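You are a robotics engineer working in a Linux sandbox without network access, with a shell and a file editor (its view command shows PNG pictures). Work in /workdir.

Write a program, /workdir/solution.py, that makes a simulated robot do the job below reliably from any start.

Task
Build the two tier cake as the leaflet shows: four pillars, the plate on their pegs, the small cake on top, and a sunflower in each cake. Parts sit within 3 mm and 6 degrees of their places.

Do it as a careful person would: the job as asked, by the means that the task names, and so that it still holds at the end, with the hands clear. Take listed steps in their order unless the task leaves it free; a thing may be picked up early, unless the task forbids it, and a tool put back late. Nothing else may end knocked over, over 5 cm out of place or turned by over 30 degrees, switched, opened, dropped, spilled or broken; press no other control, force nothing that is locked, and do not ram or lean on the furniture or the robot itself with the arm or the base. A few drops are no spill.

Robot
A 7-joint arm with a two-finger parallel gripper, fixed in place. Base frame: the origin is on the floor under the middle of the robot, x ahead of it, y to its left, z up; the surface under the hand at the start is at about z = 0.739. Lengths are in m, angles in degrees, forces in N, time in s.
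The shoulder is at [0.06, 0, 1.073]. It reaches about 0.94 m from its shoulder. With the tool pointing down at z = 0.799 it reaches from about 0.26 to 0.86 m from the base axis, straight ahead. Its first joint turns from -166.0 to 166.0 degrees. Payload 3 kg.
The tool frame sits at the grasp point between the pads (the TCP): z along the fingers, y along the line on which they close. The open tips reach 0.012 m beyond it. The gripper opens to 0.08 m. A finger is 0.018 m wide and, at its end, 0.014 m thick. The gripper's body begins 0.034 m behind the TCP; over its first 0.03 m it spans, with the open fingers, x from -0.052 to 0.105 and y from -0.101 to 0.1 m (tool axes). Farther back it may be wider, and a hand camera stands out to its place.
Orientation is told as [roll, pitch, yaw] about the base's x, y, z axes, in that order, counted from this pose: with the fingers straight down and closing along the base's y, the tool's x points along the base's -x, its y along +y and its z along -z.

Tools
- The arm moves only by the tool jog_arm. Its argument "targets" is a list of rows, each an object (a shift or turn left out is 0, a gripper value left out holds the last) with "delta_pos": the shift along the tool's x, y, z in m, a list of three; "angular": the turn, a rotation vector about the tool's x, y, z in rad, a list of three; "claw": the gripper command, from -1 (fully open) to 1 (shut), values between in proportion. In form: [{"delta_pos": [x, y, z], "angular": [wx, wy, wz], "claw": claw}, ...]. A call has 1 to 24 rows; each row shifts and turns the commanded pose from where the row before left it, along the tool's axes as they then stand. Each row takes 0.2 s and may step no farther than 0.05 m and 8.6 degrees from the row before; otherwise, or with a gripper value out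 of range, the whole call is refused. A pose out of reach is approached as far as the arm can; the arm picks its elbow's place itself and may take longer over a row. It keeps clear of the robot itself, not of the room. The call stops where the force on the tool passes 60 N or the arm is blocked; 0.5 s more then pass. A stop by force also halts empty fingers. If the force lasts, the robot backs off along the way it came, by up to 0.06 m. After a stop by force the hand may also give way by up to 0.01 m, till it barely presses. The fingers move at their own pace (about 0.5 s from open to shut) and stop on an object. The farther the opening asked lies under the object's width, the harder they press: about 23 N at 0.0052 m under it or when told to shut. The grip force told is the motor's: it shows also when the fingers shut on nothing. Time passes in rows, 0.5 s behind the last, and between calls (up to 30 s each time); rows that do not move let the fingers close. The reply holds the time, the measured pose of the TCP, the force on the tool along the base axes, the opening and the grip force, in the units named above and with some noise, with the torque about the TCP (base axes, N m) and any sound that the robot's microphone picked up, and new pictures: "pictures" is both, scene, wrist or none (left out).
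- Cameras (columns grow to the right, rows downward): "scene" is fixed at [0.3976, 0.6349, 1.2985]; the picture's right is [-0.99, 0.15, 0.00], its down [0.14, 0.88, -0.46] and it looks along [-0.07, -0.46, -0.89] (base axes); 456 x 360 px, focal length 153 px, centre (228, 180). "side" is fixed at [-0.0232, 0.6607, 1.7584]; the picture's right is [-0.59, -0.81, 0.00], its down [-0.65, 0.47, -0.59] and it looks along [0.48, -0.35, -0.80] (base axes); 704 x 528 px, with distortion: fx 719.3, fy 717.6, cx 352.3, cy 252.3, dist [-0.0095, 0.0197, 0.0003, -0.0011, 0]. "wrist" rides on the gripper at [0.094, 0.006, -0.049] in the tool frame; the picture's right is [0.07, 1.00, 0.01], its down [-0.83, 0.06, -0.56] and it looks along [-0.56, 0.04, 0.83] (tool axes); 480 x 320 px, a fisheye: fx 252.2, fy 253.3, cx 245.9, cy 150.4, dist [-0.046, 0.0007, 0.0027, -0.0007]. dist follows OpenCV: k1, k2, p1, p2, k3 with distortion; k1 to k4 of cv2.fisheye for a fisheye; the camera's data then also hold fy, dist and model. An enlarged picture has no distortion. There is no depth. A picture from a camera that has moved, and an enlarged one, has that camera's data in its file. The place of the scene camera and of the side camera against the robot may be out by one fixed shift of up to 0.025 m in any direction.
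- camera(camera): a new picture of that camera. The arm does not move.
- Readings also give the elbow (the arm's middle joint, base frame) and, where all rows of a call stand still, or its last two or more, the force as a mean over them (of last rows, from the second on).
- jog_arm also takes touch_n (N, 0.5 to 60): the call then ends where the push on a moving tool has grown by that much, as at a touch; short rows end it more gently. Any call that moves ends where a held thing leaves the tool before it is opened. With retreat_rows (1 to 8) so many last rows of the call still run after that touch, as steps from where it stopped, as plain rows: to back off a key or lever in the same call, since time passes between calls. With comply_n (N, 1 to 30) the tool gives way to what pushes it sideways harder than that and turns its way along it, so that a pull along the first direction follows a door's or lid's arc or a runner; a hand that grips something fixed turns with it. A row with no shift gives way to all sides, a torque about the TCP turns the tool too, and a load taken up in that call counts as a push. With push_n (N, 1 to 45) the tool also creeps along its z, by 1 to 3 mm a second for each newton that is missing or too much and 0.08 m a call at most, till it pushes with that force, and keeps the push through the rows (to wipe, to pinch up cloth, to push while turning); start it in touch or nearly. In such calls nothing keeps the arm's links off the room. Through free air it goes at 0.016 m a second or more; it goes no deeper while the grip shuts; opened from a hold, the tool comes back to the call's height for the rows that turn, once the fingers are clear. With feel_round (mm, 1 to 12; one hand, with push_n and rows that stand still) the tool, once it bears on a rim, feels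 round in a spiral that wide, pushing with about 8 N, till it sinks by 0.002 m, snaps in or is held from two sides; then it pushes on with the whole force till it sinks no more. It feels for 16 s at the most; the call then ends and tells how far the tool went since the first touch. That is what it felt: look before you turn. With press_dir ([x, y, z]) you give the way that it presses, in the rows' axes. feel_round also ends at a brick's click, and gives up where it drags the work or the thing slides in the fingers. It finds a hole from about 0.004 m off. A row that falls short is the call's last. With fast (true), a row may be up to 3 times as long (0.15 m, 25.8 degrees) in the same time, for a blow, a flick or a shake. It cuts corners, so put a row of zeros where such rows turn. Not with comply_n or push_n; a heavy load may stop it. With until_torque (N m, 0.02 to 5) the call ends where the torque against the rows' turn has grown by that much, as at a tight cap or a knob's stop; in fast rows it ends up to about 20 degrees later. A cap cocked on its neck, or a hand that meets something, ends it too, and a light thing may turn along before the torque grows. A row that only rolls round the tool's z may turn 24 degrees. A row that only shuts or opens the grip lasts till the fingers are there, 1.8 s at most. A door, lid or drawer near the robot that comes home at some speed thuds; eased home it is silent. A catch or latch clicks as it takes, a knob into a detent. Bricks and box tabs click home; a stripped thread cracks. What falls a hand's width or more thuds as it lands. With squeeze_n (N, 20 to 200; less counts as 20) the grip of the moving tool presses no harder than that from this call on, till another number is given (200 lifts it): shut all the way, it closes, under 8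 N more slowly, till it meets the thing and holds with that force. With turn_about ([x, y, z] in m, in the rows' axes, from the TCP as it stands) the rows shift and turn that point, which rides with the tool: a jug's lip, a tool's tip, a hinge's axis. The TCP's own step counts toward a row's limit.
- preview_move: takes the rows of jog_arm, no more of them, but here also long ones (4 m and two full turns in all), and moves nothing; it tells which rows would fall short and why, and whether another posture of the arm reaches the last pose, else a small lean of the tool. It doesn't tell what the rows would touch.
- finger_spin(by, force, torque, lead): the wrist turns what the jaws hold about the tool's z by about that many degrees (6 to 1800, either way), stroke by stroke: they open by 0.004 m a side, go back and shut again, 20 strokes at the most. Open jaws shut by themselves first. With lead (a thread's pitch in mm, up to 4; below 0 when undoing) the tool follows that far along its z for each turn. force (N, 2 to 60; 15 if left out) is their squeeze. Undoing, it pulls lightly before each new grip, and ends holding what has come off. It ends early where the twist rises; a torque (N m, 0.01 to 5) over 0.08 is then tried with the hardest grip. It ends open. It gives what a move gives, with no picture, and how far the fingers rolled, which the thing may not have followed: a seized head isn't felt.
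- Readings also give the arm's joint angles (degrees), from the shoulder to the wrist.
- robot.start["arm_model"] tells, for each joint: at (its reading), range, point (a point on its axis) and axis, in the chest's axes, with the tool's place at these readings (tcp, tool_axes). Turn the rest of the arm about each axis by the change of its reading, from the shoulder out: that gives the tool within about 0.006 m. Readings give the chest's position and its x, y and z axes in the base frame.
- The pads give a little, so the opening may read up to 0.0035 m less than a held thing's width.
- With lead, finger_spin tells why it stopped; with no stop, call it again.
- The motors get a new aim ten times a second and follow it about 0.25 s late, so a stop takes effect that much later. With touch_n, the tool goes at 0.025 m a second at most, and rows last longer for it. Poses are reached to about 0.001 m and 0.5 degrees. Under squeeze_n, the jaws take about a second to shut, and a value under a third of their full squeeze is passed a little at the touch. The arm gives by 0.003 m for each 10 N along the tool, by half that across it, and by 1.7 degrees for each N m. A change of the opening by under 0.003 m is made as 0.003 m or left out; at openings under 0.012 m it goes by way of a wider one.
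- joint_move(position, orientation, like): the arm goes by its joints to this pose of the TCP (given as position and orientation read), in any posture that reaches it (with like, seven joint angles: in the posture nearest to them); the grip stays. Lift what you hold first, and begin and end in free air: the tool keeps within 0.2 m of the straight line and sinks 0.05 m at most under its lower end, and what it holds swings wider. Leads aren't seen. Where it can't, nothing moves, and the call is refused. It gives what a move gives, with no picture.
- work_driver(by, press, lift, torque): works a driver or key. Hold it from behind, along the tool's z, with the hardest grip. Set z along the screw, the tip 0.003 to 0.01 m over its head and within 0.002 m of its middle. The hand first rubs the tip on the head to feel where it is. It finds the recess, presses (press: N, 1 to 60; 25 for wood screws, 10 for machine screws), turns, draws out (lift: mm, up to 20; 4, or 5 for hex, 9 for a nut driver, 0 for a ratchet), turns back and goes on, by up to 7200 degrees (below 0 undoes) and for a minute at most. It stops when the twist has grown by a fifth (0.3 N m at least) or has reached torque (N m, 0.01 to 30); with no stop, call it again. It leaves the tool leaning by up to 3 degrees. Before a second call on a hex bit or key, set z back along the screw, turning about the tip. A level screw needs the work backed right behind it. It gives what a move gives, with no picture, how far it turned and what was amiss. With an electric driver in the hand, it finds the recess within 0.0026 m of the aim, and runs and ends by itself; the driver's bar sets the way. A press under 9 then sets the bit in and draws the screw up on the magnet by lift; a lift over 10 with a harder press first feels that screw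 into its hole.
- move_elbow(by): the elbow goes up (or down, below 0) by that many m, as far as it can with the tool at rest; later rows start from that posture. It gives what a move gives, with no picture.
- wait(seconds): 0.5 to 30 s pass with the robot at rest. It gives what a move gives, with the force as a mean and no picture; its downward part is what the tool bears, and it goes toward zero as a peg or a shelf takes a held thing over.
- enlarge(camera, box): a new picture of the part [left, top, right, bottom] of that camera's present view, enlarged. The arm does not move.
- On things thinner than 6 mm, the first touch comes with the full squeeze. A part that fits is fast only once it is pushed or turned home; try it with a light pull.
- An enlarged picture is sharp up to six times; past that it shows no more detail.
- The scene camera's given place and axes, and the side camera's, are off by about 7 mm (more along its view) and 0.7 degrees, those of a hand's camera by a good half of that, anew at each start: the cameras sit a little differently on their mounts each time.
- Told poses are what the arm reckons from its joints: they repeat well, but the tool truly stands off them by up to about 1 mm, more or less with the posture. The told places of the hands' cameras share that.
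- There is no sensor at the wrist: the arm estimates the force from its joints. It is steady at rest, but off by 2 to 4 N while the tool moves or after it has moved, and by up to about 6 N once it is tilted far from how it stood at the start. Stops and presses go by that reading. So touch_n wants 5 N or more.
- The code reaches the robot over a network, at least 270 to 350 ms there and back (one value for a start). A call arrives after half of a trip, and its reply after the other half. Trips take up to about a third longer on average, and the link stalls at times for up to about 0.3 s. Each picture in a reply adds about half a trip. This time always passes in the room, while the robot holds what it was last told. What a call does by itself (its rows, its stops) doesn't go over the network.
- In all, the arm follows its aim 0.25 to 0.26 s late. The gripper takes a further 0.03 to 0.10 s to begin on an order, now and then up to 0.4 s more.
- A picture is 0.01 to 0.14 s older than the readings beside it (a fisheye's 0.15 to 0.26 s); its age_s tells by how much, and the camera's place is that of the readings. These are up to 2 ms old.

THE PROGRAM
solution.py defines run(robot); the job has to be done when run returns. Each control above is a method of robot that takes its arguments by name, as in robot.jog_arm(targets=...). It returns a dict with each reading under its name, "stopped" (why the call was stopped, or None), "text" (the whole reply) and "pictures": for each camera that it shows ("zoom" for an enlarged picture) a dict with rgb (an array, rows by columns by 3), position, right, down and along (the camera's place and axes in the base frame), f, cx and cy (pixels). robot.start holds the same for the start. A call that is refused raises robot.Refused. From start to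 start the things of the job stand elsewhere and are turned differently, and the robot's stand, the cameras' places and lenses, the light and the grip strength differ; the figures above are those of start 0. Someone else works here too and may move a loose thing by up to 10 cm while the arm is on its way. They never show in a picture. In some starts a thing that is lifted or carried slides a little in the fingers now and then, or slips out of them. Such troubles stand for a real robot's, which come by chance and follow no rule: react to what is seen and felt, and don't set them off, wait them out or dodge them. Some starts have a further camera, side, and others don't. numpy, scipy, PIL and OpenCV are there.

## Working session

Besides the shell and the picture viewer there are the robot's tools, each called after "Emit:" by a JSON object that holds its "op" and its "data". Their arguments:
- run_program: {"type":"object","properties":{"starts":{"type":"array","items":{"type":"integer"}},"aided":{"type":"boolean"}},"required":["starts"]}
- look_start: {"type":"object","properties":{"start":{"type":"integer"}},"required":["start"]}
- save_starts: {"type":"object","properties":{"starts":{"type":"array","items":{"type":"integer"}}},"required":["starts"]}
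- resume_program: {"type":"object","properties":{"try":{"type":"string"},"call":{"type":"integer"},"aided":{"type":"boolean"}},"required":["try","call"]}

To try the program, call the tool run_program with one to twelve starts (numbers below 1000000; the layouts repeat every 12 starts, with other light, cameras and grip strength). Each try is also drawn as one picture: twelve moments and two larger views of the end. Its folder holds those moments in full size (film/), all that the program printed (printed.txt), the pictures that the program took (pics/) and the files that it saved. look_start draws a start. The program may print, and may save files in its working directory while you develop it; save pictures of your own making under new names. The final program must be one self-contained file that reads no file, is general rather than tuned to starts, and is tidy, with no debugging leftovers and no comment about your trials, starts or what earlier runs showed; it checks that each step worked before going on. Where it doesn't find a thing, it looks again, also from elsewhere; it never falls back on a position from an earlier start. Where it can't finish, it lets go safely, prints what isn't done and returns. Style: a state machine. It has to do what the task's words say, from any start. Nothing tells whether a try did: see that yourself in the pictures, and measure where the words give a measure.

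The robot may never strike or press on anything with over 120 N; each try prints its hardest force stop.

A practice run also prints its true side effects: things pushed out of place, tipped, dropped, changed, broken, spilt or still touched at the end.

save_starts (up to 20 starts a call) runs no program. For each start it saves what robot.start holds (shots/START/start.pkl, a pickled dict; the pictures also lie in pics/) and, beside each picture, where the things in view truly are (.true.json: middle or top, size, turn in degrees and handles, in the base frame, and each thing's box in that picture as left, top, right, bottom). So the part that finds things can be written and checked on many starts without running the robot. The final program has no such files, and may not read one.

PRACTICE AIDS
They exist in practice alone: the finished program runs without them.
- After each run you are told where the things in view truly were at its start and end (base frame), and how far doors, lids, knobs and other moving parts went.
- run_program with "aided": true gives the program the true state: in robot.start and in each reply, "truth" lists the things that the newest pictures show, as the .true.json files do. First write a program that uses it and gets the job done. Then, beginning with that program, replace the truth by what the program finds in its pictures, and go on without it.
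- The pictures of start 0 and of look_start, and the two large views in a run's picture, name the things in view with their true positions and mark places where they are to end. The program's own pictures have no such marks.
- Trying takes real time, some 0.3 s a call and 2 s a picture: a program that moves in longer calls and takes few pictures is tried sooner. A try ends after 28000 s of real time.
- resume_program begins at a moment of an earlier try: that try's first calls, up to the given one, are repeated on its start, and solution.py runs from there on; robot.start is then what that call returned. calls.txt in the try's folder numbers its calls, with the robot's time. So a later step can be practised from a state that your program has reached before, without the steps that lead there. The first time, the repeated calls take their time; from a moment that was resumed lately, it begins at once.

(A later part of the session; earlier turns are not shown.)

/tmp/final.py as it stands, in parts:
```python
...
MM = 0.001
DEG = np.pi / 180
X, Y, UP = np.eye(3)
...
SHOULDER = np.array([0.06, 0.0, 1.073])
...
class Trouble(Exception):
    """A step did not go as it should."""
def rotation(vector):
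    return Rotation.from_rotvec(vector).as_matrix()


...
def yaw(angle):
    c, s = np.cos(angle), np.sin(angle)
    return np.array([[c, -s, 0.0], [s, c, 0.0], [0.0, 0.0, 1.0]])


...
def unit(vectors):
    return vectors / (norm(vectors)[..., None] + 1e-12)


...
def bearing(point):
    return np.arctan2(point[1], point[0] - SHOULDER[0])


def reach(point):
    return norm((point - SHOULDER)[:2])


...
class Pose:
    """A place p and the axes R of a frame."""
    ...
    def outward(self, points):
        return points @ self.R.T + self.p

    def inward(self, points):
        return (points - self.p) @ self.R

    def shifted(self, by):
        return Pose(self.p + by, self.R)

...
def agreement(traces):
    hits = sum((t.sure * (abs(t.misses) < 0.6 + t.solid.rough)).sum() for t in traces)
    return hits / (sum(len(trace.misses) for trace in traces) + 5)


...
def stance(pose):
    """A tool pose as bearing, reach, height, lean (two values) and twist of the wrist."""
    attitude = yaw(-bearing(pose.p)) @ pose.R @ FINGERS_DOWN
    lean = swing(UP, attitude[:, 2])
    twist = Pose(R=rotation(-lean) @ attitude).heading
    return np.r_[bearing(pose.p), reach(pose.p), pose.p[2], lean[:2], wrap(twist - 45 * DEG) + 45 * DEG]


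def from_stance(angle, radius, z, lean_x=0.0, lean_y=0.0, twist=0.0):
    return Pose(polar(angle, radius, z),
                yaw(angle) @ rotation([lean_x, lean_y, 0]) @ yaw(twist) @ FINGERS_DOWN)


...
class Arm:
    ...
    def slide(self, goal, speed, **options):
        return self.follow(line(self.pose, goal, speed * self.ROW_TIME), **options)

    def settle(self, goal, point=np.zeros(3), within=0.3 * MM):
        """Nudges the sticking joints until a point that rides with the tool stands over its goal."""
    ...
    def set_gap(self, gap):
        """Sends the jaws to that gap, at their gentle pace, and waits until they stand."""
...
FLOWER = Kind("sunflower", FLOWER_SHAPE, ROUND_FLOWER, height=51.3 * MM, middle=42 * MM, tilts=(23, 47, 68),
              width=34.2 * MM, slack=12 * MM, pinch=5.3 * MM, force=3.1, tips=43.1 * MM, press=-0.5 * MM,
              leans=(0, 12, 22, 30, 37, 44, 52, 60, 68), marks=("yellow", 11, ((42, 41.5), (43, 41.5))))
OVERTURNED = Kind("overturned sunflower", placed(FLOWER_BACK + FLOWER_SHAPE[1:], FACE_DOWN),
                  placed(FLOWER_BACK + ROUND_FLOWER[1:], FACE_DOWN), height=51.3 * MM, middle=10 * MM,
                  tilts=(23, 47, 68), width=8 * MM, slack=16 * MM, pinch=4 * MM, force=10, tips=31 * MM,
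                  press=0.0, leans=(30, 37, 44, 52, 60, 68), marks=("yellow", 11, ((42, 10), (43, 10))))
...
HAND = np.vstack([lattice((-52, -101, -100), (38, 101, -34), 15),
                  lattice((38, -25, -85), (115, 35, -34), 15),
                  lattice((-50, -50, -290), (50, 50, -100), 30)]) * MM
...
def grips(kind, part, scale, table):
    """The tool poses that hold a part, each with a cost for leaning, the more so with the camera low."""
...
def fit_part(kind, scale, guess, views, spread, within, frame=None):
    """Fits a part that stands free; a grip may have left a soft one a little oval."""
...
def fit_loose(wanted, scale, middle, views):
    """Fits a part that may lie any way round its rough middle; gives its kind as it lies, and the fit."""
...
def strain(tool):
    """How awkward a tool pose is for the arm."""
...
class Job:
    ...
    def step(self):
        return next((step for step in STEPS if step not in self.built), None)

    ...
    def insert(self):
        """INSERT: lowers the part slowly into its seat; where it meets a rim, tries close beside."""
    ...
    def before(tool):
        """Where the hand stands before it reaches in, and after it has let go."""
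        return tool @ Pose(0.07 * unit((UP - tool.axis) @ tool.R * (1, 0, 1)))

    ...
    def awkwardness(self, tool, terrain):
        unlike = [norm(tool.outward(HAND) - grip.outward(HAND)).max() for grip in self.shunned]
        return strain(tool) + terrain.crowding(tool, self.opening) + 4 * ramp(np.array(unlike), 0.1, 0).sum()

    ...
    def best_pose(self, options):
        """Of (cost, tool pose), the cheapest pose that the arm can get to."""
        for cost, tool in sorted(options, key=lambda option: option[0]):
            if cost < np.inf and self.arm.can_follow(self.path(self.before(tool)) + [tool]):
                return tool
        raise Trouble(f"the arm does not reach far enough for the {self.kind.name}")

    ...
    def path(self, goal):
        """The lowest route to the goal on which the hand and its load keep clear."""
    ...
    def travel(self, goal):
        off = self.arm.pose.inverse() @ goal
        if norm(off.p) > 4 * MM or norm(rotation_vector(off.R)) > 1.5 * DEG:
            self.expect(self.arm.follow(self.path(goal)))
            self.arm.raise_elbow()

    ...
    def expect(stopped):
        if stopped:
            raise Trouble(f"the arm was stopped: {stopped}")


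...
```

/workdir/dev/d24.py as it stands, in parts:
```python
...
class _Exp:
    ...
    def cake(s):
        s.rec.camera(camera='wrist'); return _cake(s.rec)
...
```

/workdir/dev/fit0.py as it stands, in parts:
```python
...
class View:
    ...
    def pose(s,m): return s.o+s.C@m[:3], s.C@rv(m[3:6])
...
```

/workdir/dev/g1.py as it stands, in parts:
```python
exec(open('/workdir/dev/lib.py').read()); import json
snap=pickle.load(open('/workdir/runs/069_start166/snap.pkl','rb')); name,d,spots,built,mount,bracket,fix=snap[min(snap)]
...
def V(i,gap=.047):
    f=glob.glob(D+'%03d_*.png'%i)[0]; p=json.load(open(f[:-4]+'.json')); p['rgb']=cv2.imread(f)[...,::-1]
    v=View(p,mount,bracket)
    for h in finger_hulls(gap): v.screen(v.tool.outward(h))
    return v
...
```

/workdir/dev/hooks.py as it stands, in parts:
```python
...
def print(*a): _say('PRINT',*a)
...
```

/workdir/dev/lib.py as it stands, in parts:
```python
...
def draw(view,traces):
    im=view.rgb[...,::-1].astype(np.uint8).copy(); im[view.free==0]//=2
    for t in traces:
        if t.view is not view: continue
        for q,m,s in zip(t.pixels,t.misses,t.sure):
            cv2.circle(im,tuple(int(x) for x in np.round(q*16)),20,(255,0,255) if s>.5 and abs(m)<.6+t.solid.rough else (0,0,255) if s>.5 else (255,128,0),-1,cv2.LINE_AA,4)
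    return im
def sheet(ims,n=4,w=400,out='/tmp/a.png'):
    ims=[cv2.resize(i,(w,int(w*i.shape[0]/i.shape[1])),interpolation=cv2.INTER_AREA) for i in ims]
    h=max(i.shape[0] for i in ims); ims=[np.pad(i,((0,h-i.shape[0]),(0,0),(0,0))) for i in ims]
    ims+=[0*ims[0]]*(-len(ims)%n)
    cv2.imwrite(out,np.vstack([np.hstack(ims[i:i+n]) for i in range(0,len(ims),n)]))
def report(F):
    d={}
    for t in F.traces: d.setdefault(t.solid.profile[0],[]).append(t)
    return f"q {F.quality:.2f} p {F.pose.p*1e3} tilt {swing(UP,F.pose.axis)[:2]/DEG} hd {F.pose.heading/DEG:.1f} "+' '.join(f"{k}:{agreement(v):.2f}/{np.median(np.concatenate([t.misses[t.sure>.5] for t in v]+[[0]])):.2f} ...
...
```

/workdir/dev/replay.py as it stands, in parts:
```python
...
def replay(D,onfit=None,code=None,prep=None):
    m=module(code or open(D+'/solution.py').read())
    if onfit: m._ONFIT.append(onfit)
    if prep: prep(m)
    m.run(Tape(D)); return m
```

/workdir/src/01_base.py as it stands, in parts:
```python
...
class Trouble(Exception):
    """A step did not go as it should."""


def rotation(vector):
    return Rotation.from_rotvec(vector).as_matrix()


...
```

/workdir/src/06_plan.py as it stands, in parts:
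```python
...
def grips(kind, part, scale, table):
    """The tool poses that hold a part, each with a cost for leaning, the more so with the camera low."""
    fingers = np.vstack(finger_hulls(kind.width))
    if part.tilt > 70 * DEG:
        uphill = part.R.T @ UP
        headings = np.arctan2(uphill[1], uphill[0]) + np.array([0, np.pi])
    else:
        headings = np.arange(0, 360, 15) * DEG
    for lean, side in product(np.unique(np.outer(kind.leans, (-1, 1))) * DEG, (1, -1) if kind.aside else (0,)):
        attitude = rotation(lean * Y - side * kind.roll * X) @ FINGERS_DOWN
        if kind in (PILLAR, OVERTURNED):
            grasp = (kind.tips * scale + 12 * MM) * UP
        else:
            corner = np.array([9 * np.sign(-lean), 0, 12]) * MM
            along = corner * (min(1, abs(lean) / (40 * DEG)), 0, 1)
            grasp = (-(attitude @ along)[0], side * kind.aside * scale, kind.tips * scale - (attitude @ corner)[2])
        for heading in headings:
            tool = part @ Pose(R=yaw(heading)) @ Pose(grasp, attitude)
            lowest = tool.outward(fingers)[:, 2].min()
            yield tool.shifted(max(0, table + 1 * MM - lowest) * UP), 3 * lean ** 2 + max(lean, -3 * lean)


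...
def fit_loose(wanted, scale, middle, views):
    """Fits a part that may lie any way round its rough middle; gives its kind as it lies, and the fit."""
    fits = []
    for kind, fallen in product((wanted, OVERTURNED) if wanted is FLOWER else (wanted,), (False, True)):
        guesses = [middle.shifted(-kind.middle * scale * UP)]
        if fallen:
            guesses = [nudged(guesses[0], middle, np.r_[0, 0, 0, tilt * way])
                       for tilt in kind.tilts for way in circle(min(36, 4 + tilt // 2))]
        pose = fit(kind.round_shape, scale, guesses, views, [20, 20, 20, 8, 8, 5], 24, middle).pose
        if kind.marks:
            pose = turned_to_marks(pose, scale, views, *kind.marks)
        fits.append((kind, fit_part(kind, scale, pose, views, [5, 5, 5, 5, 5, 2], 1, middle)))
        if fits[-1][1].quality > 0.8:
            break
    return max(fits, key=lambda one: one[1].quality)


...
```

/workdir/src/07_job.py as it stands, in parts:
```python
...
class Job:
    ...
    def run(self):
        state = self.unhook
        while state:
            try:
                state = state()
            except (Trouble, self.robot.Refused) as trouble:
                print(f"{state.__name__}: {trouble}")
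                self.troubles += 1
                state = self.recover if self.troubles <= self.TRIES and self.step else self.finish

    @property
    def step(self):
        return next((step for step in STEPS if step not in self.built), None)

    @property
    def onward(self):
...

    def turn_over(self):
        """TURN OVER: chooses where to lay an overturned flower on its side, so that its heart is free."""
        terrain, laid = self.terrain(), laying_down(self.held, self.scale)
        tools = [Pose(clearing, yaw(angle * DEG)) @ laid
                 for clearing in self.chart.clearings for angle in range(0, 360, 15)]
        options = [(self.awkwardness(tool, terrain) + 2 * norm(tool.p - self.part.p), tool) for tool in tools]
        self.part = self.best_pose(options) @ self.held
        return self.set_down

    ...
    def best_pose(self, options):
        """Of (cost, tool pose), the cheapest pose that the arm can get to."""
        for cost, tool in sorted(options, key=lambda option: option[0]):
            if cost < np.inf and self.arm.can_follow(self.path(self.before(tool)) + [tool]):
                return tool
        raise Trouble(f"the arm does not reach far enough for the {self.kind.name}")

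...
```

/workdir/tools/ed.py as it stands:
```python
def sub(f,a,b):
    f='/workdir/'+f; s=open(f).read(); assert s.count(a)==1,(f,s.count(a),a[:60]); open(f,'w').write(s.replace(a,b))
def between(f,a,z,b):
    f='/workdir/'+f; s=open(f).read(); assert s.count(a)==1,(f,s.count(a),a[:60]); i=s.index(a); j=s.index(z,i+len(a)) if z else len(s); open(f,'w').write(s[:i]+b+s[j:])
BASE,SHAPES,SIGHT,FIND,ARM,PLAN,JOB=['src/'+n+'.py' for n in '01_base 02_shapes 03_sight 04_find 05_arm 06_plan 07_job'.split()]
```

```bash
cd /workdir && cat runs/068_start166/pics/270_zoom.json | tr -d ' \n'; echo; python - <<'E'
import sys; sys.path.insert(0,'/workdir/dev')
from g1 import *
for pair,spots in (((190,193),[(474,642,780.8),(481,674,800)]),((196,200),[(474,642,780.8)]),((270,274),[(504,729,780.8),(495,705,813.8),(481,674,800)]),((340,344),[(504,729,780.8),(495,705,813.8),(481,674,800)])):
    vs=[V(i) for i in pair]
    rays=[unit(v.pose.R@np.r_[(v.lens.size/2-v.lens.centre)/v.lens.focal,1]) for v in vs]
    A=sum(np.eye(3)-np.outer(r,r) for r in rays); b=sum((np.eye(3)-np.outer(r,r))@v.pose.p for r,v in zip(rays,vs)); aim=np.linalg.solve(A,b); print(pair,'aim',aim*1e3)
    for m in [aim*1e3]+spots:
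        k,F=fit_loose(FLOWER,S,Pose(np.array(m)/1e3),vs); print('  ',m,k.name,report(F))
E
```

```text
{"position":[0.4702,0.4519,1.0996],"right":[-0.7204,0.6918,-0.0498],"down":[0.583,0.6429,0.4967],"along":[0.3756,0.3288,-0.8665],"f":1124.5,"cx":-325.4,"cy":274.3,"age_s":0.171}
(190, 193) aim [472.45 665.56 815.66]
   [472.45 665.56 815.66] sunflower q 0.98 p [480.38 680.3  740.57] tilt [46.71 -1.47] hd 14.5 (17.1, 36.7):0.97/0.01 (40.25, 41.05):0.94/0.01 (38.85, 41):0.98/-0.01
   (474, 642, 780.8) sunflower q 0.98 p [480.39 680.32 740.54] tilt [46.71 -1.47] hd 14.5 (17.1, 36.7):0.97/0.01 (40.25, 41.05):0.94/0.01 (38.85, 41):0.98/-0.01
   (481, 674, 800) sunflower q 0.98 p [480.41 680.36 740.47] tilt [46.71 -1.46] hd 14.5 (17.1, 36.7):0.97/0.01 (40.25, 41.05):0.94/0.02 (38.85, 41):0.98/-0.00
(196, 200) aim [465.25 631.18 791.92]
   [465.25 631.18 791.92] sunflower q 0.97 p [480.09 680.08 740.57] tilt [46.67 -1.45] hd 14.4 (17.1, 36.7):0.97/-0.01 (40.25, 41.05):0.93/-0.02 (38.85, 41):0.98/-0.03
   (474, 642, 780.8) sunflower q 0.97 p [480.1  680.09 740.54] tilt [46.67 -1.45] hd 14.4 (17.1, 36.7):0.97/-0.01 (40.25, 41.05):0.93/-0.02 (38.85, 41):0.98/-0.03
(270, 274) aim [471.58 665.95 816.2 ]
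   [471.58 665.95 816.2 ] sunflower q 0.17 p [499.34 752.04 770.73] tilt [70.52 -0.2 ] hd -2.3 (17.1, 36.7):0.05/-0.11 (40.25, 41.05):0.16/-0.07 (38.85, 41):0.25/0.01
   (504, 729, 780.8) sunflower q 0.97 p [530.8  757.17 739.92] tilt [ 31.97 -34.25] hd 8.6 (17.1, 36.7):0.97/-0.02 (40.25, 41.05):0.93/-0.02 (38.85, 41):0.98/-0.05
   (495, 705, 813.8) sunflower q 0.97 p [530.8  757.15 739.97] tilt [ 31.95 -34.24] hd 8.6 (17.1, 36.7):0.97/-0.03 (40.25, 41.05):0.93/-0.02 (38.85, 41):0.98/-0.05
   (481, 674, 800) overturned sunflower q 0.16 p [499.8  722.41 781.53] tilt [68.61  2.96] hd 30.2 (27.2, 33.3):0.02/0.46 (40.25, 41.05):0.19/-0.03 (38.85, 41):0.23/-0.04
(340, 344) aim [472.39 665.43 816.79]
   [472.39 665.43 816.79] sunflower q 0.15 p [487.23 739.73 780.33] tilt [65.21 30.5 ] hd 8.4 (17.1, 36.7):0.05/-0.36 (40.25, 41.05):0.14/-0.00 (38.85, 41):0.21/0.14
   (504, 729, 780.8) sunflower q 0.98 p [530.95 757.33 740.02] tilt [ 32.   -34.34] hd 8.6 (17.1, 36.7):0.97/-0.02 (40.25, 41.05):0.94/-0.00 (38.85, 41):0.98/-0.03
   (495, 705, 813.8) sunflower q 0.98 p [530.95 757.32 740.07] tilt [ 31.98 -34.33] hd 8.6 (17.1, 36.7):0.97/-0.02 (40.25, 41.05):0.94/-0.00 (38.85, 41):0.98/-0.03
   (481, 674, 800) sunflower q 0.14 p [488.51 708.94 740.93] tilt [-7.9   8.14] hd 31.4 (17.1, 36.7):0.05/0.27 (40.25, 41.05):0.17/0.04 (38.85, 41):0.16/-0.06
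```

```bash
cd /workdir && ls; for f in rs res resume; do [ -f $f ] && cat $f; done; grep -l "_resume" -r dev tools . --include=*.py -s | grep -v runs | sort -u; grep -h "true sunflower" runs/066_start142/log.txt | tail -2; grep -h "inspect" runs/067_start148/log.txt runs/057_start112/log.txt | grep " 27.2" | cut -c1-170 | head -8; grep -B12 -m1 "does not reach" runs/069_start167/log.txt | grep -E "true|inspect|preview" | cut -c1-220; grep "true sunfl" runs/069_start167/log.txt | sed -n 9,14p
```

```text
dev
mk
mr
pics
runs
shots
solution.py
src
start0
tools
./dev/hooks.py
./solution.py
dev/hooks.py
 704.0     true sunflower pick [0.693, 0.633, 0.814] yaw 161.0 tilt 0 [0.788, 0.841]
 710.4     true sunflower pick [0.685, 0.642, 0.758] yaw 177.0 tilt 46 [0.707, 0.809]
 264.5   fit18 inspect q 0.96 p [-20.92 690.39 730.34] tilt [-0.06  0.04] hd 0.0 27.2:0.97/184 40.7:0.93/250 moved [ -5.92  15.39 -18.64]
 264.5   fit19 inspect q 0.95 p [-20.77 690.82 729.54] tilt [-0.2  -0.19] hd 22.2 27.2:0.97/184 40.25:0.91/264 38.85:0.94/264 moved [ 0.15  0.43 -0.8 ]
 982.0   fit140 inspect q 0.06 p [568.75  12.68 767.51] tilt [-2.64 -2.27] hd 0.6 27.2:0.04/184 40.7:0.07/238 moved [-19.25 -29.32  18.53]
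 982.0   fit141 inspect q 0.03 p [567.31  13.08 768.05] tilt [-5.48 -4.09] hd 28.9 27.2:0.05/184 40.25:0.01/242 38.85:0.03/253 moved [-1.44  0.41  0.54]
 982.0   fit142 inspect q 0.07 p [581.18  19.85 777.95] tilt [ 20.44 -43.8 ] hd -0.6 27.2:0.00/184 40.7:0.12/250 moved [ -6.82 -25.98  28.19]
 982.0   fit143 inspect q 0.03 p [582.31  16.99 776.88] tilt [ 22.62 -45.  ] hd 17.0 27.2:0.00/184 40.25:0.03/259 38.85:0.04/264 moved [ 1.13 -2.86 -1.08]
 993.2   fit154 inspect q 0.13 p [655.69  23.13 740.12] tilt [22.46 12.11] hd -0.9 27.2:0.03/184 40.7:0.20/240 moved [ 55.69  -9.87 -22.87]
 993.2   fit155 inspect q 0.09 p [660.09  21.3  740.31] tilt [27.6  18.32] hd 2.5 27.2:0.07/173 40.25:0.07/240 38.85:0.11/248 moved [ 4.4  -1.83  0.19]
 823.5   fit148 inspect q 0.15 p [370.1  779.13 738.94] tilt [-16.88   0.61] hd -0.2 17.1:0.12/170 40.7:0.17/250 moved [  7.38   3.63 -50.38]
 823.5   fit149 inspect q 0.09 p [373.34 783.21 737.55] tilt [-14.36  -2.95] hd 12.1 17.1:0.19/169 40.25:0.07/264 38.85:0.03/264 moved [ 3.24  4.09 -1.39]
 823.5   fit153 inspect q 0.93 p [367.34 773.93 743.19] tilt [-42.01  16.09] hd -0.0 17.1:0.86/175 40.7:0.97/250 moved [  4.62 -18.6  -49.59]
 823.5   fit154 inspect q 0.64 p [367.63 774.88 741.87] tilt [-41.58  16.1 ] hd 31.0 17.1:0.84/177 40.25:0.49/123 38.85:0.48/132 moved [ 0.29  0.95 -1.32]
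 823.5   fit158 inspect q 0.56 p [374.99 794.41 766.55] tilt [-42.24  16.34] hd -0.6 27.2:0.01/184 40.7:0.96/250 moved [ 12.27  18.92 -55.98]
 823.5   fit159 inspect q 0.20 p [375.66 794.9  767.81] tilt [-41.51  16.9 ] hd 30.4 27.2:0.02/184 40.25:0.39/104 38.85:0.31/115 moved [0.67 0.48 1.25]
 823.5   fit160 inspect q 0.57 p [374.93 794.27 766.8 ] tilt [-42.35  16.35] hd -0.0 27.2:0.01/184 40.7:0.97/250 moved [ 12.21  14.72 -56.56]
 823.5   fit161 inspect q 0.17 p [372.49 792.21 773.16] tilt [-41.81  16.13] hd 29.3 27.2:0.01/184 40.25:0.30/116 38.85:0.27/108 moved [-2.44 -2.06  6.36]
 701.6     true sunflower pick [0.374, 0.791, 0.762] yaw 159.0 tilt 47 [0.712, 0.811]
 990.1     true sunflower pick [0.373, 0.79, 0.812] yaw 157.0 tilt 47 [0.763, 0.862]
 998.2     true sunflower pick [0.43, 0.649, 0.915] yaw 103.0 tilt 40 [0.86, 0.971]
1003.9     true sunflower pick [0.471, 0.501, 1.02] yaw 54.0 tilt 7 [0.987, 1.054]
1005.7     true sunflower pick [0.474, 0.481, 1.034] yaw 49.0 tilt 1 [1.007, 1.062]
1012.9     true sunflower pick [0.525, 0.381, 1.033] yaw 50.0 tilt 1 [1.005, 1.061]
```

```bash
cd /workdir && cat mr; grep -h "STATE" runs/066_start142/log.txt | sed -n 45,54p;  grep -h "inspect q 0.[6-9]" runs/066_start142/log.txt | tail -1 | cut -c1-120; grep -h "STATE" runs/057_start112/log.txt | sed -n 45,54p; grep -h "STATE" runs/069_start167/log.txt | sed -n 45,54p; cat dev/smoke.py | head -40
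```

```text
#!/bin/bash
# mr run call [extra.py]: solution.py that resumes at a state of an earlier run
cd /workdir; python - $1 $2 <<'P'
import pickle,sys,zlib
b=zlib.compress(pickle.dumps(pickle.load(open(f'runs/{sys.argv[1]}/snap.pkl','rb'))[int(sys.argv[2])]))
open('/tmp/res.py','w').write(f'\n_START=lambda rec:_resume(rec,{b!r})\n')
P
shift 2; ./mk /tmp/res.py "$@"
 652.8 STATE release small cake on the plate call 386
 659.1 STATE verify small cake on the plate call 389
 666.5 STATE find sunflower in the small cake call 395
 675.1 STATE pick sunflower in the small cake call 401
 704.0 STATE carry sunflower in the small cake call 414
 713.1 STATE recover sunflower in the small cake call 420
 718.7 STATE sweep sunflower in the small cake call 424
 796.0 STATE find sunflower in the small cake call 477
 825.4 STATE pick sunflower in the small cake call 489
 825.4 STATE recover sunflower in the small cake call 489
1622.3   fit340 inspect q 0.75 p [684.68 625.08 739.75] tilt [-46.02   1.32] hd 13.3 17.1:0.76/178 40.25:0.83/80 38.85:0
 677.6 STATE release small cake on the plate call 409
 683.8 STATE verify small cake on the plate call 412
 691.0 STATE find sunflower in the small cake call 418
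 701.5 STATE pick sunflower in the small cake call 424
 730.9 STATE recover sunflower in the small cake call 439
 736.4 STATE sweep sunflower in the small cake call 442
 807.1 STATE find sunflower in the small cake call 491
 829.2 STATE pick sunflower in the small cake call 498
 829.2 STATE recover sunflower in the small cake call 498
 838.1 STATE sweep sunflower in the small cake call 501
 649.3 STATE release small cake on the plate call 379
 656.4 STATE verify small cake on the plate call 382
 664.0 STATE find sunflower in the small cake call 388
 673.1 STATE pick sunflower in the small cake call 394
 701.6 STATE carry sunflower in the small cake call 407
 702.9 STATE recover sunflower in the small cake call 409
 712.8 STATE sweep sunflower in the small cake call 414
 791.6 STATE find sunflower in the small cake call 467
 823.5 STATE pick sunflower in the small cake call 479
 823.5 STATE recover sunflower in the small cake call 479
import sys; sys.path.insert(0,'/workdir/dev')
from replay import *
for D in sys.argv[1:]:
    m=replay('/workdir/runs/'+D,code=current())
    print(D,'\n'.join(l[:900] for l in m._LOG if 'PRINT' in l or 'CRASH' in l))
```

```bash
cd /workdir && cat > dev/g2.py <<'E'
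exec(open('/workdir/dev/lib.py').read())
table=.739
def lying(R,phi,tilt=47):
    P=Pose(R=yaw(phi*DEG)@rotation(tilt*DEG*Y)); c=P.outward(25.6*MM*UP); return P.shifted(np.r_[.06+R-c[0],-c[1],table+3*MM*(tilt>0)])
def ok(kind,P):
    return min(strain(t)+c+(np.inf if t.outward(HAND)[:,2].min()<table+.002 else 0) for t,c in grips(kind,P,1,table))<np.inf
def limit(f):
    a,b=.75,1.0
    for _ in range(8):
        m=(a+b)/2
        a,b=(m,b) if f(m) else (a,m)
    return round(a,3)
if __name__=='__main__':
    print({phi:limit(lambda R:ok(FLOWER,lying(R,phi))) for phi in range(0,181,30)})
    print('up',limit(lambda R:ok(FLOWER,lying(R,0,0))),'over',limit(lambda R:ok(OVERTURNED,lying(R,0,0))))
E
python dev/g2.py; tools/lg 067_start148 "STATE pick sunflower" "STATE set_down" | tail -9 | cut -c1-170; grep -h "preview" runs/0[5-6]*/log.txt | cut -c9-230 | sort | uniq -c | sort -rn | head -5
```

```text
{0: 0.847, 30: 0.862, 60: 0.88, 90: 0.896, 120: 0.901, 150: 0.915, 180: 0.918}
up 0.906 over 0.896
 276.5 fit20 pick q 0.93 p [-20.1 690.78 729.55] tilt [-0.2 -0.21] hd 22.2 27.2:0.90/92 40.25:0.95/132 38.85:0.87/132 moved [ 0.68 -0.05 0.01]
 282.7 #164 24 t9 [-0.0184 0.6914 0.7726] [-0.5 -29.8 37.4] F [0.3 -2.0 -1.1] gap 0.023 0.1
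 284.3 #165 4 [-0.0218 0.6905 0.772] [-0.4 -30.3 37.4] F [0.4 -2.1 0.0] gap 0.023 0.1
 286.0 #166 4 [-0.0198 0.6906 0.7722] [-0.4 -30.3 37.4] F [0.2 -1.4 -0.4] gap 0.023 0.0
 288.6 #167 3 {'squeeze_n': 20} [-0.0192 0.6911 0.7722] [-0.4 -30.3 37.4] F [-0.4 -1.7 -0.9] gap 0.0074 35.1 |0.0074 35.6
 292.7 #169 9 [-0.0193 0.6912 0.8216] [-0.5 -30.3 37.4] F [0.4 -3.5 -2.5] gap 0.0074 35.4
 292.7 true sunflower pick [-0.02 0.691 0.807] yaw 120.0 tilt 179 [0.781 0.833]
 292.7 STATE turn_over sunflower in the large cake call 169
 292.7 STATE set_down sunflower in the large cake call 170
      9  preview would fall short: row 1, 2, 3, 4, 5, 6, 7, 8, 9, 10, 11, 12, 13 (row 1: the arm would meet the robot's body; short by 0.005 m and 2.0 degrees; another posture of the arm reaches the last pose)
      8  preview would fall short: row 1, 2, 3, 4, 5, 6, 7, 8, 9, 10, 11, 12, 13 (row 1: the arm would meet the robot's body; short by 0.012 m and 1.0 degrees; another posture of the arm reaches the last pose)
      6  preview would fall short: row 1, 2, 3, 4, 5, 6, 7, 8, 9, 10, 11, 12, 13, 14, 15, 16, 17, 18, 19 (row 1: the arm would meet the robot's body; short by 0.007 m and 2.0 degrees; another posture of the arm reache
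      5  preview would fall short: row 1, 2, 3, 4, 5, 6, 7, 8, 9, 10, 11, 12, 13, 14, 15, 16, 17, 18, 19, 20, 21, 22, 23 (row 1: the arm would meet the robot's body; short by 0.006 m and 2.0 degrees; another posture o
      4  preview would fall short: row 1, 2, 3, 4, 5, 6, 7, 8, 9, 10, 11, 12, 13 (row 1: the arm would meet the robot's body; short by 0.037 m and 5.0 degrees; another posture of the arm reaches the last pose)
```

```bash
cd /workdir && cp -r src dev/src_068 && python - <<'E'
import sys; sys.path.insert(0,'tools')
from ed import *
sub(BASE,'''    """A step did not go as it should."""
''','''    """A step did not go as it should."""


class OutOfReach(Trouble):
    """The arm cannot take any of the poses that would serve."""
''')
sub(PLAN,'''            lowest = tool.outward(fingers)[:, 2].min()
            yield tool.shifted(max(0, table + 1 * MM - lowest) * UP), 3 * lean ** 2 + max(lean, -3 * lean)
''','''            tool = tool.shifted(max(0, table + 1 * MM - tool.outward(fingers)[:, 2].min()) * UP)
            if tool.outward(HAND)[:, 2].min() > table - 3 * MM:
                yield tool, 3 * lean ** 2 + max(lean, -3 * lean)


def far_grips(kind, flower, scale, table):
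    """Tool poses whose very tips take a flower by its petals, heart or stem, with cost and width."""
    holds = [(45 * UP, 0, kind.width * scale)]
    if kind is FLOWER:
        holds.append((np.r_[37 * unit(flower.inward(SHOULDER)[:2]), 39.5], 90 * DEG, 5 * MM))
    attitudes = np.array(list(product(range(-30, 31, 10), range(25, 66, 5), range(-90, 181, 15)))) * DEG
    for (point, slope, width), attitude, bite in product(holds, attitudes, (2, 5, 8)):
        target = flower.outward(point * MM * scale)
        tool = from_stance(bearing(target), reach(target), target[2], *attitude)
        tool = tool @ Pose(np.r_[5 * unit(tool.inward(SHOULDER)[:2])[0], 0, bite - 12] * MM)
        skew = abs(np.arcsin(abs(tool.R[:, 1] @ flower.axis)) - slope)
        if skew < 35 * DEG and tool.outward(HAND)[:, 2].min() > table + 2 * MM:
            yield tool, 10 * skew ** 2 - 0.7 * bite, width
''')
sub(JOB,'''                self.troubles += 1
                state = self.recover if self.troubles <= self.TRIES and self.step else self.finish
''','''                self.troubles += 1
                if self.troubles > self.TRIES or not self.step:
                    state = self.finish
                elif isinstance(trouble, OutOfReach) and state == self.pick and self.step.kind is FLOWER:
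                    state = self.draw_near
                else:
                    state = self.recover
''')
sub(JOB,'''        raise Trouble(f"the arm does not reach far''','''        raise OutOfReach(f"the arm does not reach far''')
sub(JOB,'''    def turn_over(self):
''','''    def draw_near(self):
        """DRAW NEAR: the finger tips drag a flower that lies too far off toward the large cake."""
        terrain, arm = self.terrain(), self.arm
        options = [option for option in far_grips(self.kind, self.part, self.scale, self.table)
                   if strain(option[0]) < np.inf]
        grip = self.best_pose([(self.awkwardness(tool, terrain) + cost, tool) for tool, cost, _ in options])
        width = next(width for tool, _, width in options if tool is grip)
        arm.set_gap(width + 16 * MM)
        self.travel(self.before(grip))
        self.expect(arm.slide(grip, 0.015, touch_n=9))
        arm.settle(grip, within=0.7 * MM)
        arm.set_gap(max(width - 4 * MM, 2 * MM))
        arm.slide(grip.shifted(0.08 * unit((self.cake.p - grip.p) * (1, 1, 0)) + 3 * MM * UP), 0.02, touch_n=12)
        self.spots[FLOWER].insert(0, self.part.shifted(arm.pose.p - grip.p))
        arm.set_gap(width + 16 * MM)
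        self.expect(arm.slide(self.before(arm.pose), 0.04))
        return self.find

    def turn_over(self):
''')
E
cat > dev/g3.py <<'E'
from g2 import *
def best(kind,P):
    return min([(strain(t)+c,w,stance(t)[3:]/DEG) for t,c,w in far_grips(kind,P,1,table)]+[(np.inf,0,0)],key=lambda o:o[0])
t=time.time(); best(FLOWER,lying(.9,0)); print(time.time()-t)
def limit(f):
    a,b=.89,.954
    for _ in range(5):
        m=(a+b)/2
        a,b=(m,b) if f(m) else (a,m)
    return round(a,3)
for phi in range(0,181,30):
    L=limit(lambda R:best(FLOWER,lying(R,phi))[0]<np.inf); print(phi,L,best(FLOWER,lying(L,phi)),best(FLOWER,lying(.9,phi)))
print('over',limit(lambda R:best(OVERTURNED,lying(R,0,0))[0]<np.inf))
E
cd dev && python g3.py
```

```text
0.48358821868896484
0 0.89 (np.float64(inf), 0.0342, array([-29.8 ,  25.24, -45.45])) (np.float64(inf), 0.0342, array([-29.8 ,  25.23, -45.45]))
30 0.89 (np.float64(inf), 0.0342, array([-29.8 ,  25.24, -45.45])) (np.float64(inf), 0.0342, array([-29.8 ,  25.23, -45.45]))
60 0.89 (np.float64(inf), 0.0342, array([-29.8 ,  25.24, -45.46])) (np.float64(inf), 0.0342, array([-29.8 ,  25.24, -45.45]))
90 0.89 (np.float64(inf), 0.0342, array([-29.8 ,  25.24, -45.46])) (np.float64(inf), 0.0342, array([-29.8 ,  25.24, -45.46]))
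120 0.89 (np.float64(inf), 0.0342, array([-29.8 ,  25.24, -45.46])) (np.float64(inf), 0.0342, array([-29.8 ,  25.24, -45.46]))
150 0.89 (np.float64(inf), 0.0342, array([-29.88,  25.15,  14.72])) (np.float64(inf), 0.0342, array([-29.88,  25.14,  14.73]))
180 0.89 (np.float64(inf), 0.0342, array([-29.88,  25.15,  14.72])) (np.float64(inf), 0.0342, array([-29.88,  25.14,  14.72]))
over 0.89
```

```bash
cd /workdir && sed -i 's/range(25, 66, 5), range(-90, 181, 15)/range(-65, -24, 5), range(-90, 181, 15)/' src/06_plan.py && cd dev && python g3.py | sed 's/np.float64//g; s/array//g'
```

```text
0.5578875541687012
0 0.926 ((5.235844879021871), 0.005, ([ -0., -50., -90.])) ((-4.255610787232967), 0.005, ([ -0., -45., -90.]))
30 0.93 ((6.63450756973093), 0.005, ([ -0.14, -50.  , -45.16])) ((-4.593460824540433), 0.005, ([ -0.06, -45.  , -75.08]))
60 0.936 ((5.5627306387837745), 0.005, ([ -0.13, -45.  , -45.16])) ((-4.8328014856258426), 0.005, ([  9.89, -40.03, -45.16]))
90 0.942 ((8.518836623362793), 0.005, ([ -0.07, -50.  , 164.92])) ((-3.3809663059426134), 0.005, ([ 19.99, -30.01, -15.02]))
120 0.912 ((7.959926130373688), 0.005, ([ 20.09, -24.93,   0.2 ])) ((1.4213807078929253), 0.005, ([ 20.03, -24.98, 180.06]))
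150 0.918 ((6.038686114319369), 0.0342, ([-10.07, -49.99, 179.92])) ((-2.0253882516852553), 0.0342, ([-20.09, -49.96, 164.9 ]))
180 0.92 ((5.533772573483155), 0.0342, ([ -0., -50., 180.])) ((-3.0109625368361446), 0.0342, ([ -0.06, -45.  , 164.92]))
over 0.908
```

```bash
cd /workdir && python - <<'E'
import sys; sys.path.insert(0,'tools')
from ed import *
sub(PLAN,'''        fits.append((kind, fit_part(kind, scale, pose, views, [5, 5, 5, 5, 5, 2], 1, middle)))
        if fits[-1][1].quality > 0.8:
            break
''','''        found = fit_part(kind, scale, pose, views, [5, 5, 5, 5, 5, 2], 1, middle)
        if wanted is FLOWER:   # its petals look alike from either side; its middle does not
            found.quality = min(found.quality, 2 * agreement(found.traces[::len(kind.shape)]))
        fits.append((kind, found))
        if found.quality > 0.8:
            break
''')
E
./mr 066_start142 489
```

```text
(no output)
```

Emit:
{"op": "resume_program", "data": {"try": "066_start142", "call": 489, "aided": true}}

```text
start 142: the program ran to its end; ended at 1478 s after 354 calls; force stops 0; side effects: none; picture: runs/070_start142/film.png
truly, at the start (base frame, m): large lemon ring cake middle [0.577, 0.217, 0.786], turned -110.0 degrees; white cake pillar middle [0.467, 0.437, 0.793], turned 42.0 degrees; white cake pillar middle [0.52, 0.439, 0.793], turned 103.0 degrees; white cake pillar middle [0.573, 0.441, 0.793], turned 85.0 degrees; white cake pillar middle [0.627, 0.443, 0.793], turned -151.0 degrees; sunflower pick middle [0.481, 0.674, 0.764], turned 177.0 degrees; white separator plate middle [0.608, -0.085, 0.757], turned 100.0 degrees; red velvet top tier middle [0.42, -0.134, 0.794], turned 103.0 degrees; sunflower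 pick middle [0.692, 0.633, 0.764], turned 162.0 degrees; pillar block middle [0.547, 0.44, 0.757], turned -88.0 degrees; flower block middle [0.519, 0.571, 0.757], turned -59.0 degrees
truly, at the end (base frame, m): large lemon ring cake middle [0.577, 0.217, 0.786], turned -110.0 degrees; white cake pillar middle [0.635, 0.245, 0.851], turned 22.0 degrees; white cake pillar middle [0.55, 0.275, 0.851], turned 97.0 degrees; white cake pillar middle [0.604, 0.16, 0.851], turned 48.0 degrees; white cake pillar middle [0.519, 0.191, 0.851], turned -170.0 degrees; sunflower pick middle [0.578, 0.218, 0.827], turned 174.0 degrees; white separator plate middle [0.577, 0.217, 0.914], turned 160.0 degrees; red velvet top tier middle [0.576, 0.218, 0.93], turned 153.0 degrees; sunflower pick middle [0.577, 0.217, 0.951], turned 152.0 degrees
```

```bash
cd /workdir && cat > tools/fl <<'E'
#!/bin/bash
grep -E "STATE (draw|set_d|turn|carry)|PRINT|CRASH|true sunfl|TEST" /workdir/runs/$1/log.txt | sed -E 's/ +/ /g; s/sunflower in the .*//; s/true sunflower pick//; s/\[[0-9.]+, [0-9.]+\]$//' | cut -c1-130
E
chmod +x tools/fl; tools/fl 070_start142; tools/lg 070_start142 "STATE draw" "STATE find" | cut -c1-170
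```

```text
 945.5 PRINT pick: the arm does not reach far enough for the sunflower
 945.5 STATE draw_near 
 965.9  [0.686, 0.651, 0.761] yaw -167.0 tilt 45 
 972.0  [0.671, 0.573, 0.763] yaw -167.0 tilt 45 
 973.6  [0.674, 0.574, 0.758] yaw -167.0 tilt 47 
1010.4  [0.676, 0.575, 0.808] yaw -167.0 tilt 47 
1010.4 STATE carry 
1019.0  [0.582, 0.414, 0.912] yaw 132.0 tilt 42 
1024.7  [0.485, 0.279, 1.017] yaw 75.0 tilt 4 
1026.3  [0.477, 0.268, 1.026] yaw 72.0 tilt 0 
1031.1  [0.578, 0.218, 1.026] yaw 71.0 tilt 0 
1036.1  [0.579, 0.215, 0.971] yaw 71.0 tilt 0 
1040.7  [0.578, 0.216, 0.962] yaw 72.0 tilt 1 
1050.2  [0.578, 0.217, 0.951] yaw 72.0 tilt 1 
1051.5 PRINT insert: the sunflower is not in the hand as it was
1056.0  [0.578, 0.216, 0.991] yaw 72.0 tilt 1 
1056.0 STATE set_down 
1061.6  [0.604, 0.329, 1.019] yaw 117.0 tilt 33 
1067.2  [0.621, 0.479, 1.023] yaw 178.0 tilt 48 
1071.7  [0.676, 0.576, 0.818] yaw -167.0 tilt 48 
1077.3  [0.676, 0.575, 0.781] yaw -167.0 tilt 48 
1205.7  [0.676, 0.574, 0.758] yaw -168.0 tilt 47 
1211.1 STATE carry 
1219.6  [0.617, 0.304, 1.027] yaw -170.0 tilt 25 
1223.5  [0.529, 0.117, 1.027] yaw -174.0 tilt 1 
1227.9  [0.579, 0.217, 1.025] yaw -174.0 tilt 0 
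1234.6  [0.578, 0.216, 0.97] yaw -174.0 tilt 0 
1242.1  [0.577, 0.217, 0.96] yaw -174.0 tilt 0 
1252.6 PRINT insert: the sunflower is not in the hand as it was
1257.2 STATE carry 
1282.1 PRINT insert: the sunflower is not in the hand as it was
1286.8 STATE set_down 
1292.4  [0.625, 0.49, 1.045] yaw -168.0 tilt 43 
1296.5  [0.676, 0.574, 0.816] yaw -167.0 tilt 47 
1302.1  [0.677, 0.573, 0.779] yaw -167.0 tilt 47 
1305.5  [0.677, 0.572, 0.758] yaw -167.0 tilt 47 
1422.8  [0.678, 0.573, 0.807] yaw -166.0 tilt 45 
1422.8 STATE carry 
1431.4  [0.623, 0.324, 1.036] yaw 172.0 tilt 32 
1434.8  [0.572, 0.159, 1.034] yaw 153.0 tilt 20 
1438.6  [0.571, 0.209, 1.034] yaw 152.0 tilt 20 
1445.0  [0.578, 0.218, 0.971] yaw 152.0 tilt 0 
1449.5  [0.579, 0.218, 0.961] yaw 152.0 tilt 0 
1452.8  [0.577, 0.218, 0.962] yaw 152.0 tilt 0 
1474.7 PRINT done: 
1477.7 PRINT the cake is built

 945.5 STATE draw_near sunflower in the small cake call 74
 952.7 #76 3 {'squeeze_n': 20} [0.6326 0.4041 1.0487] [-0.1 0.0 35.5] F [-1.2 1.0 0.7] gap 0.0213 0.0 |0.0213 0.2
 957.4 #78 13 [0.6541 0.5915 0.8469] [35.8 -6.6 -0.7] F [0.7 -2.9 -0.8] gap 0.0213 0.1
 963.1 #79 24 t9 [0.6557 0.6325 0.7901] [35.3 -6.9 -0.6] F [0.0 -2.7 0.1] gap 0.0213 0.1
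 965.9 #80 3 {'squeeze_n': 20} [0.6558 0.6324 0.7904] [35.3 -6.9 -0.6] F [0.1 -2.8 0.2] gap 0.0022 3.3
 965.9 true sunflower pick [0.686 0.651 0.761] yaw -167.0 tilt 45 [0.708 0.815] |0.0022 2.9
 972.0 #82 20 t12 [0.6416 0.5548 0.792] [35.2 -6.7 -0.2] F [-0.3 0.4 0.3] gap 0.0022 3.2
 972.0 true sunflower pick [0.671 0.573 0.763] yaw -167.0 tilt 45 [0.709 0.817]
 972.0 true pillar block [0.544 0.422 0.757] yaw -96.0 tilt 0 [0.738 0.777]
 973.6 #83 3 {'squeeze_n': 20} [0.6415 0.5549 0.7917] [35.3 -6.7 -0.2] F [-0.1 0.1 -0.8] gap 0.0213 0.0
 973.6 true sunflower pick [0.674 0.574 0.758] yaw -167.0 tilt 47 [0.709 0.806] |0.0213 0.0
 977.6 #85 9 [0.6393 0.5134 0.8491] [35.3 -6.7 -0.2] F [0.6 -0.2 -2.4] gap 0.0213 0.1
 977.6 STATE find sunflower in the small cake call 85
```

```bash
cd /workdir && tools/lg 070_start142 "STATE carry" "STATE recover" | cut -c1-170 | grep -v "true [wlr]"; tools/lg 070_start142 "^1211.1 STATE carry" "^1257.2 STATE" | cut -c1-170 | grep -E "held|t7|t9|true sun|PRINT";  tools/lg 070_start142 "^1422.8 STATE carry" "STATE release" | cut -c1-170 | grep -E "held|t7|t9|true sun|PRINT"
```

```text
1010.4 STATE carry sunflower in the small cake call 102 |0.0297 4.0
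1011.7 held [47.28 0.07 34.57] axis [-49.6 -0.81] tcp in part [-3.74 -4.98 57.35] err 0.31 fit45 sq 0.095 q 0.58 1/4
1019.0 #106 24 [0.5893 0.4311 0.9402] [-23.3 -21.1 39.8] F [-0.6 -1.3 -1.2] gap 0.0297 4.1
1019.0 true sunflower pick [0.582 0.414 0.912] yaw 132.0 tilt 42 [0.857 0.967]
1024.7 #107 24 [0.4821 0.2829 1.0502] [-7.9 -57.4 -22.0] F [-1.4 -0.9 -2.4] gap 0.0297 4.2
1024.7 true sunflower pick [0.485 0.279 1.017] yaw 75.0 tilt 4 [0.987 1.048]
1026.3 #108 4 [0.4721 0.271 1.059] [-1.9 -59.8 -30.3] F [-1.8 -1.1 -3.3] gap 0.0297 3.8
1026.3 true sunflower pick [0.477 0.268 1.026] yaw 72.0 tilt 0 [1.0 1.053] |0.0297 3.8
1027.9 fit48 locate_cake q 0.86 p [576.61 217.44 835. ] tilt [ 0. -0.] hd 13.0 78.4:0.86/44 moved [-1.3 0.46 0. ]
1031.1 #111 9 [0.573 0.2209 1.0589] [-1.2 -60.0 -31.1] F [-3.1 -1.8 -3.1] gap 0.0297 4.5
1031.1 true sunflower pick [0.578 0.218 1.026] yaw 71.0 tilt 0 [1.0 1.052] |0.0297 3.9
1032.7 held [48.67 1.08 33.66] axis [-49.57 -0.55] tcp in part [-1.88 -4.28 58.11] err 0.31 fit51 sq 0.096 q 0.51 2/4
1032.7 STATE insert sunflower in the small cake call 113
1036.1 #114 7 [0.5737 0.2182 1.0038] [-1.2 -60.0 -31.2] F [-1.5 -1.3 -0.7] gap 0.0297 3.6
1036.1 true sunflower pick [0.579 0.215 0.971] yaw 71.0 tilt 0 [0.945 0.998] |0.0297 3.8
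1037.5 held [48.47 0.7 33.89] axis [-49.41 0.22] tcp in part [-1.48 -4.46 58.06] err 0.35 fit57 sq 0.117 q 0.44 4/8
1040.7 #117 5 t9 [0.5735 0.2186 0.9944] [0.1 -59.8 -31.8] F [-0.8 -2.2 -1.0] gap 0.0297 3.7
1040.7 true sunflower pick [0.578 0.216 0.962] yaw 72.0 tilt 1 [0.935 0.989]
1042.3 #118 4 [0.5726 0.2195 0.9945] [0.1 -59.8 -31.7] F [-1.1 -2.7 -1.9] gap 0.0297 3.9
1044.0 #119 4 [0.5742 0.2189 0.9943] [0.1 -59.8 -31.7] F [-1.7 -1.0 -1.8] gap 0.0297 3.8
1045.6 #120 4 [0.5733 0.2184 0.9943] [0.1 -59.8 -31.7] F [-2.1 -1.2 -2.1] gap 0.0297 3.9
1047.2 #121 4 [0.5736 0.219 0.9949] [0.1 -59.8 -31.7] F [-1.8 -0.4 -1.4] gap 0.0297 3.9
1050.2 #122 11 t7 [0.5732 0.2193 0.9844] [0.5 -59.3 -32.0] F [-2.5 -0.8 -0.8] gap 0.0297 4.1
1050.2 true sunflower pick [0.578 0.217 0.951] yaw 72.0 tilt 1 [0.924 0.979] |0.0297 3.7
1051.5 PRINT insert: the sunflower is not in the hand as it was
1051.5 STATE recover sunflower in the small cake call 124
1212.4 held [47.64 0.34 33.59] axis [-49.92 -0.46] tcp in part [-0.04 -5.8 57.12] err 0.31 fit79 sq 0.093 q 0.60 8/12
1219.6 true sunflower pick [0.617 0.304 1.027] yaw -170.0 tilt 25 [0.982 1.072]
1223.5 true sunflower pick [0.529 0.117 1.027] yaw -174.0 tilt 1 [1.0 1.053] |0.03 3.2
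1227.9 true sunflower pick [0.579 0.217 1.025] yaw -174.0 tilt 0 [0.999 1.052]
1231.2 held [47.55 0.32 33.69] axis [-49.85 -0.21] tcp in part [ 0.16 -5.78 57.11] err 0.27 fit84 sq 0.093 q 0.60 0/4
1234.6 true sunflower pick [0.578 0.216 0.97] yaw -174.0 tilt 0 [0.944 0.997] |0.03 3.3
1235.9 held [47.43 0.2 33.83] axis [-49.75 0.06] tcp in part [ 0.31 -5.75 57.09] err 0.31 fit88 sq 0.096 q 0.48 0/4
1238.9 #221 5 t9 [0.5769 0.2113 0.9936] [-0.1 -60.4 79.5] F [0.7 -2.5 0.2] gap 0.03 3.9
1242.1 true sunflower pick [0.577 0.217 0.96] yaw -174.0 tilt 0 [0.934 0.987]
1251.3 #228 9 t7 [0.5771 0.2105 0.9841] [-0.1 -60.4 79.5] F [-0.7 -2.5 0.2] gap 0.03 3.6 |0.03 3.8
1252.6 PRINT insert: the sunflower is not in the hand as it was
1424.1 held [37.19 -0.65 55.8 ] axis [-34.9 0.63] tcp in part [-2.14 -3.87 65.9 ] err 0.40 fit138 sq 0.076 q 0.45 10/12
1431.4 true sunflower pick [0.623 0.324 1.036] yaw 172.0 tilt 32 [0.991 1.081]
1434.8 true sunflower pick [0.572 0.159 1.034] yaw 153.0 tilt 20 [0.991 1.076] |0.03 2.8
1438.6 true sunflower pick [0.571 0.209 1.034] yaw 152.0 tilt 20 [0.991 1.076]
1441.5 held [47.93 -0.13 35.68] axis [-48.11 -0.49] tcp in part [-2.53 -2.99 58.72] err 0.29 fit144 sq 0.099 q 0.61 3/4
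1445.0 true sunflower pick [0.578 0.218 0.971] yaw 152.0 tilt 0 [0.945 0.998] |0.03 3.5
1446.3 held [47.93 -0.43 35.73] axis [-48.09 -0.6 ] tcp in part [-2.88 -2.79 58.75] err 0.29 fit146 sq 0.112 q 0.57 1/4
1449.5 #336 6 t9 [0.5752 0.214 0.9948] [-1.0 -57.4 48.8] F [-0.9 -3.4 -1.7] gap 0.03 3.6
1449.5 true sunflower pick [0.579 0.218 0.961] yaw 152.0 tilt 0 [0.935 0.987]
1452.8 true sunflower pick [0.577 0.218 0.962] yaw 152.0 tilt 0 [0.935 0.988]
1457.2 #340 10 t7 [0.5744 0.2142 0.9854] [-1.0 -57.4 48.8] F [-0.8 -3.1 -1.5] gap 0.03 3.8 |0.03 3.5
1458.6 held [50.48 -1.62 33.52] axis [-48.49 -0.92] tcp in part [-2.94 0.02 59.63] err 0.38 fit156 sq 0.124 q 0.42 7/8
```

```bash
cd /workdir && cat > dev/g4.py <<'E'
import sys; sys.path.insert(0,'/workdir/dev'); exec(open('/workdir/dev/lib.py').read())
from replay import *
ims=[]
def prep(m):
    f=m.fit_held
    def g(kind,shape,scale,held,view,gap):
        F=f(kind,shape,scale,held,view,gap); print(len(ims),m._CLK[0],len(shape),report(F)[:200]); ims.append(draw(view,F.traces)); return F
    m.fit_held=g
replay('/workdir/runs/070_start142',prep=prep)
sheet(ims[:12],4,320)
E
python dev/g4.py | cut -c1-190 | head -12
```

```text
Traceback (most recent call last):
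  File "/workdir/dev/g4.py", line 10, in <module>
    sheet(ims[:12],4,320)
    ~~~~~^^^^^^^^^^^^^^^^
  File "<string>", line 15, in sheet
ValueError: max() iterable argument is empty
```

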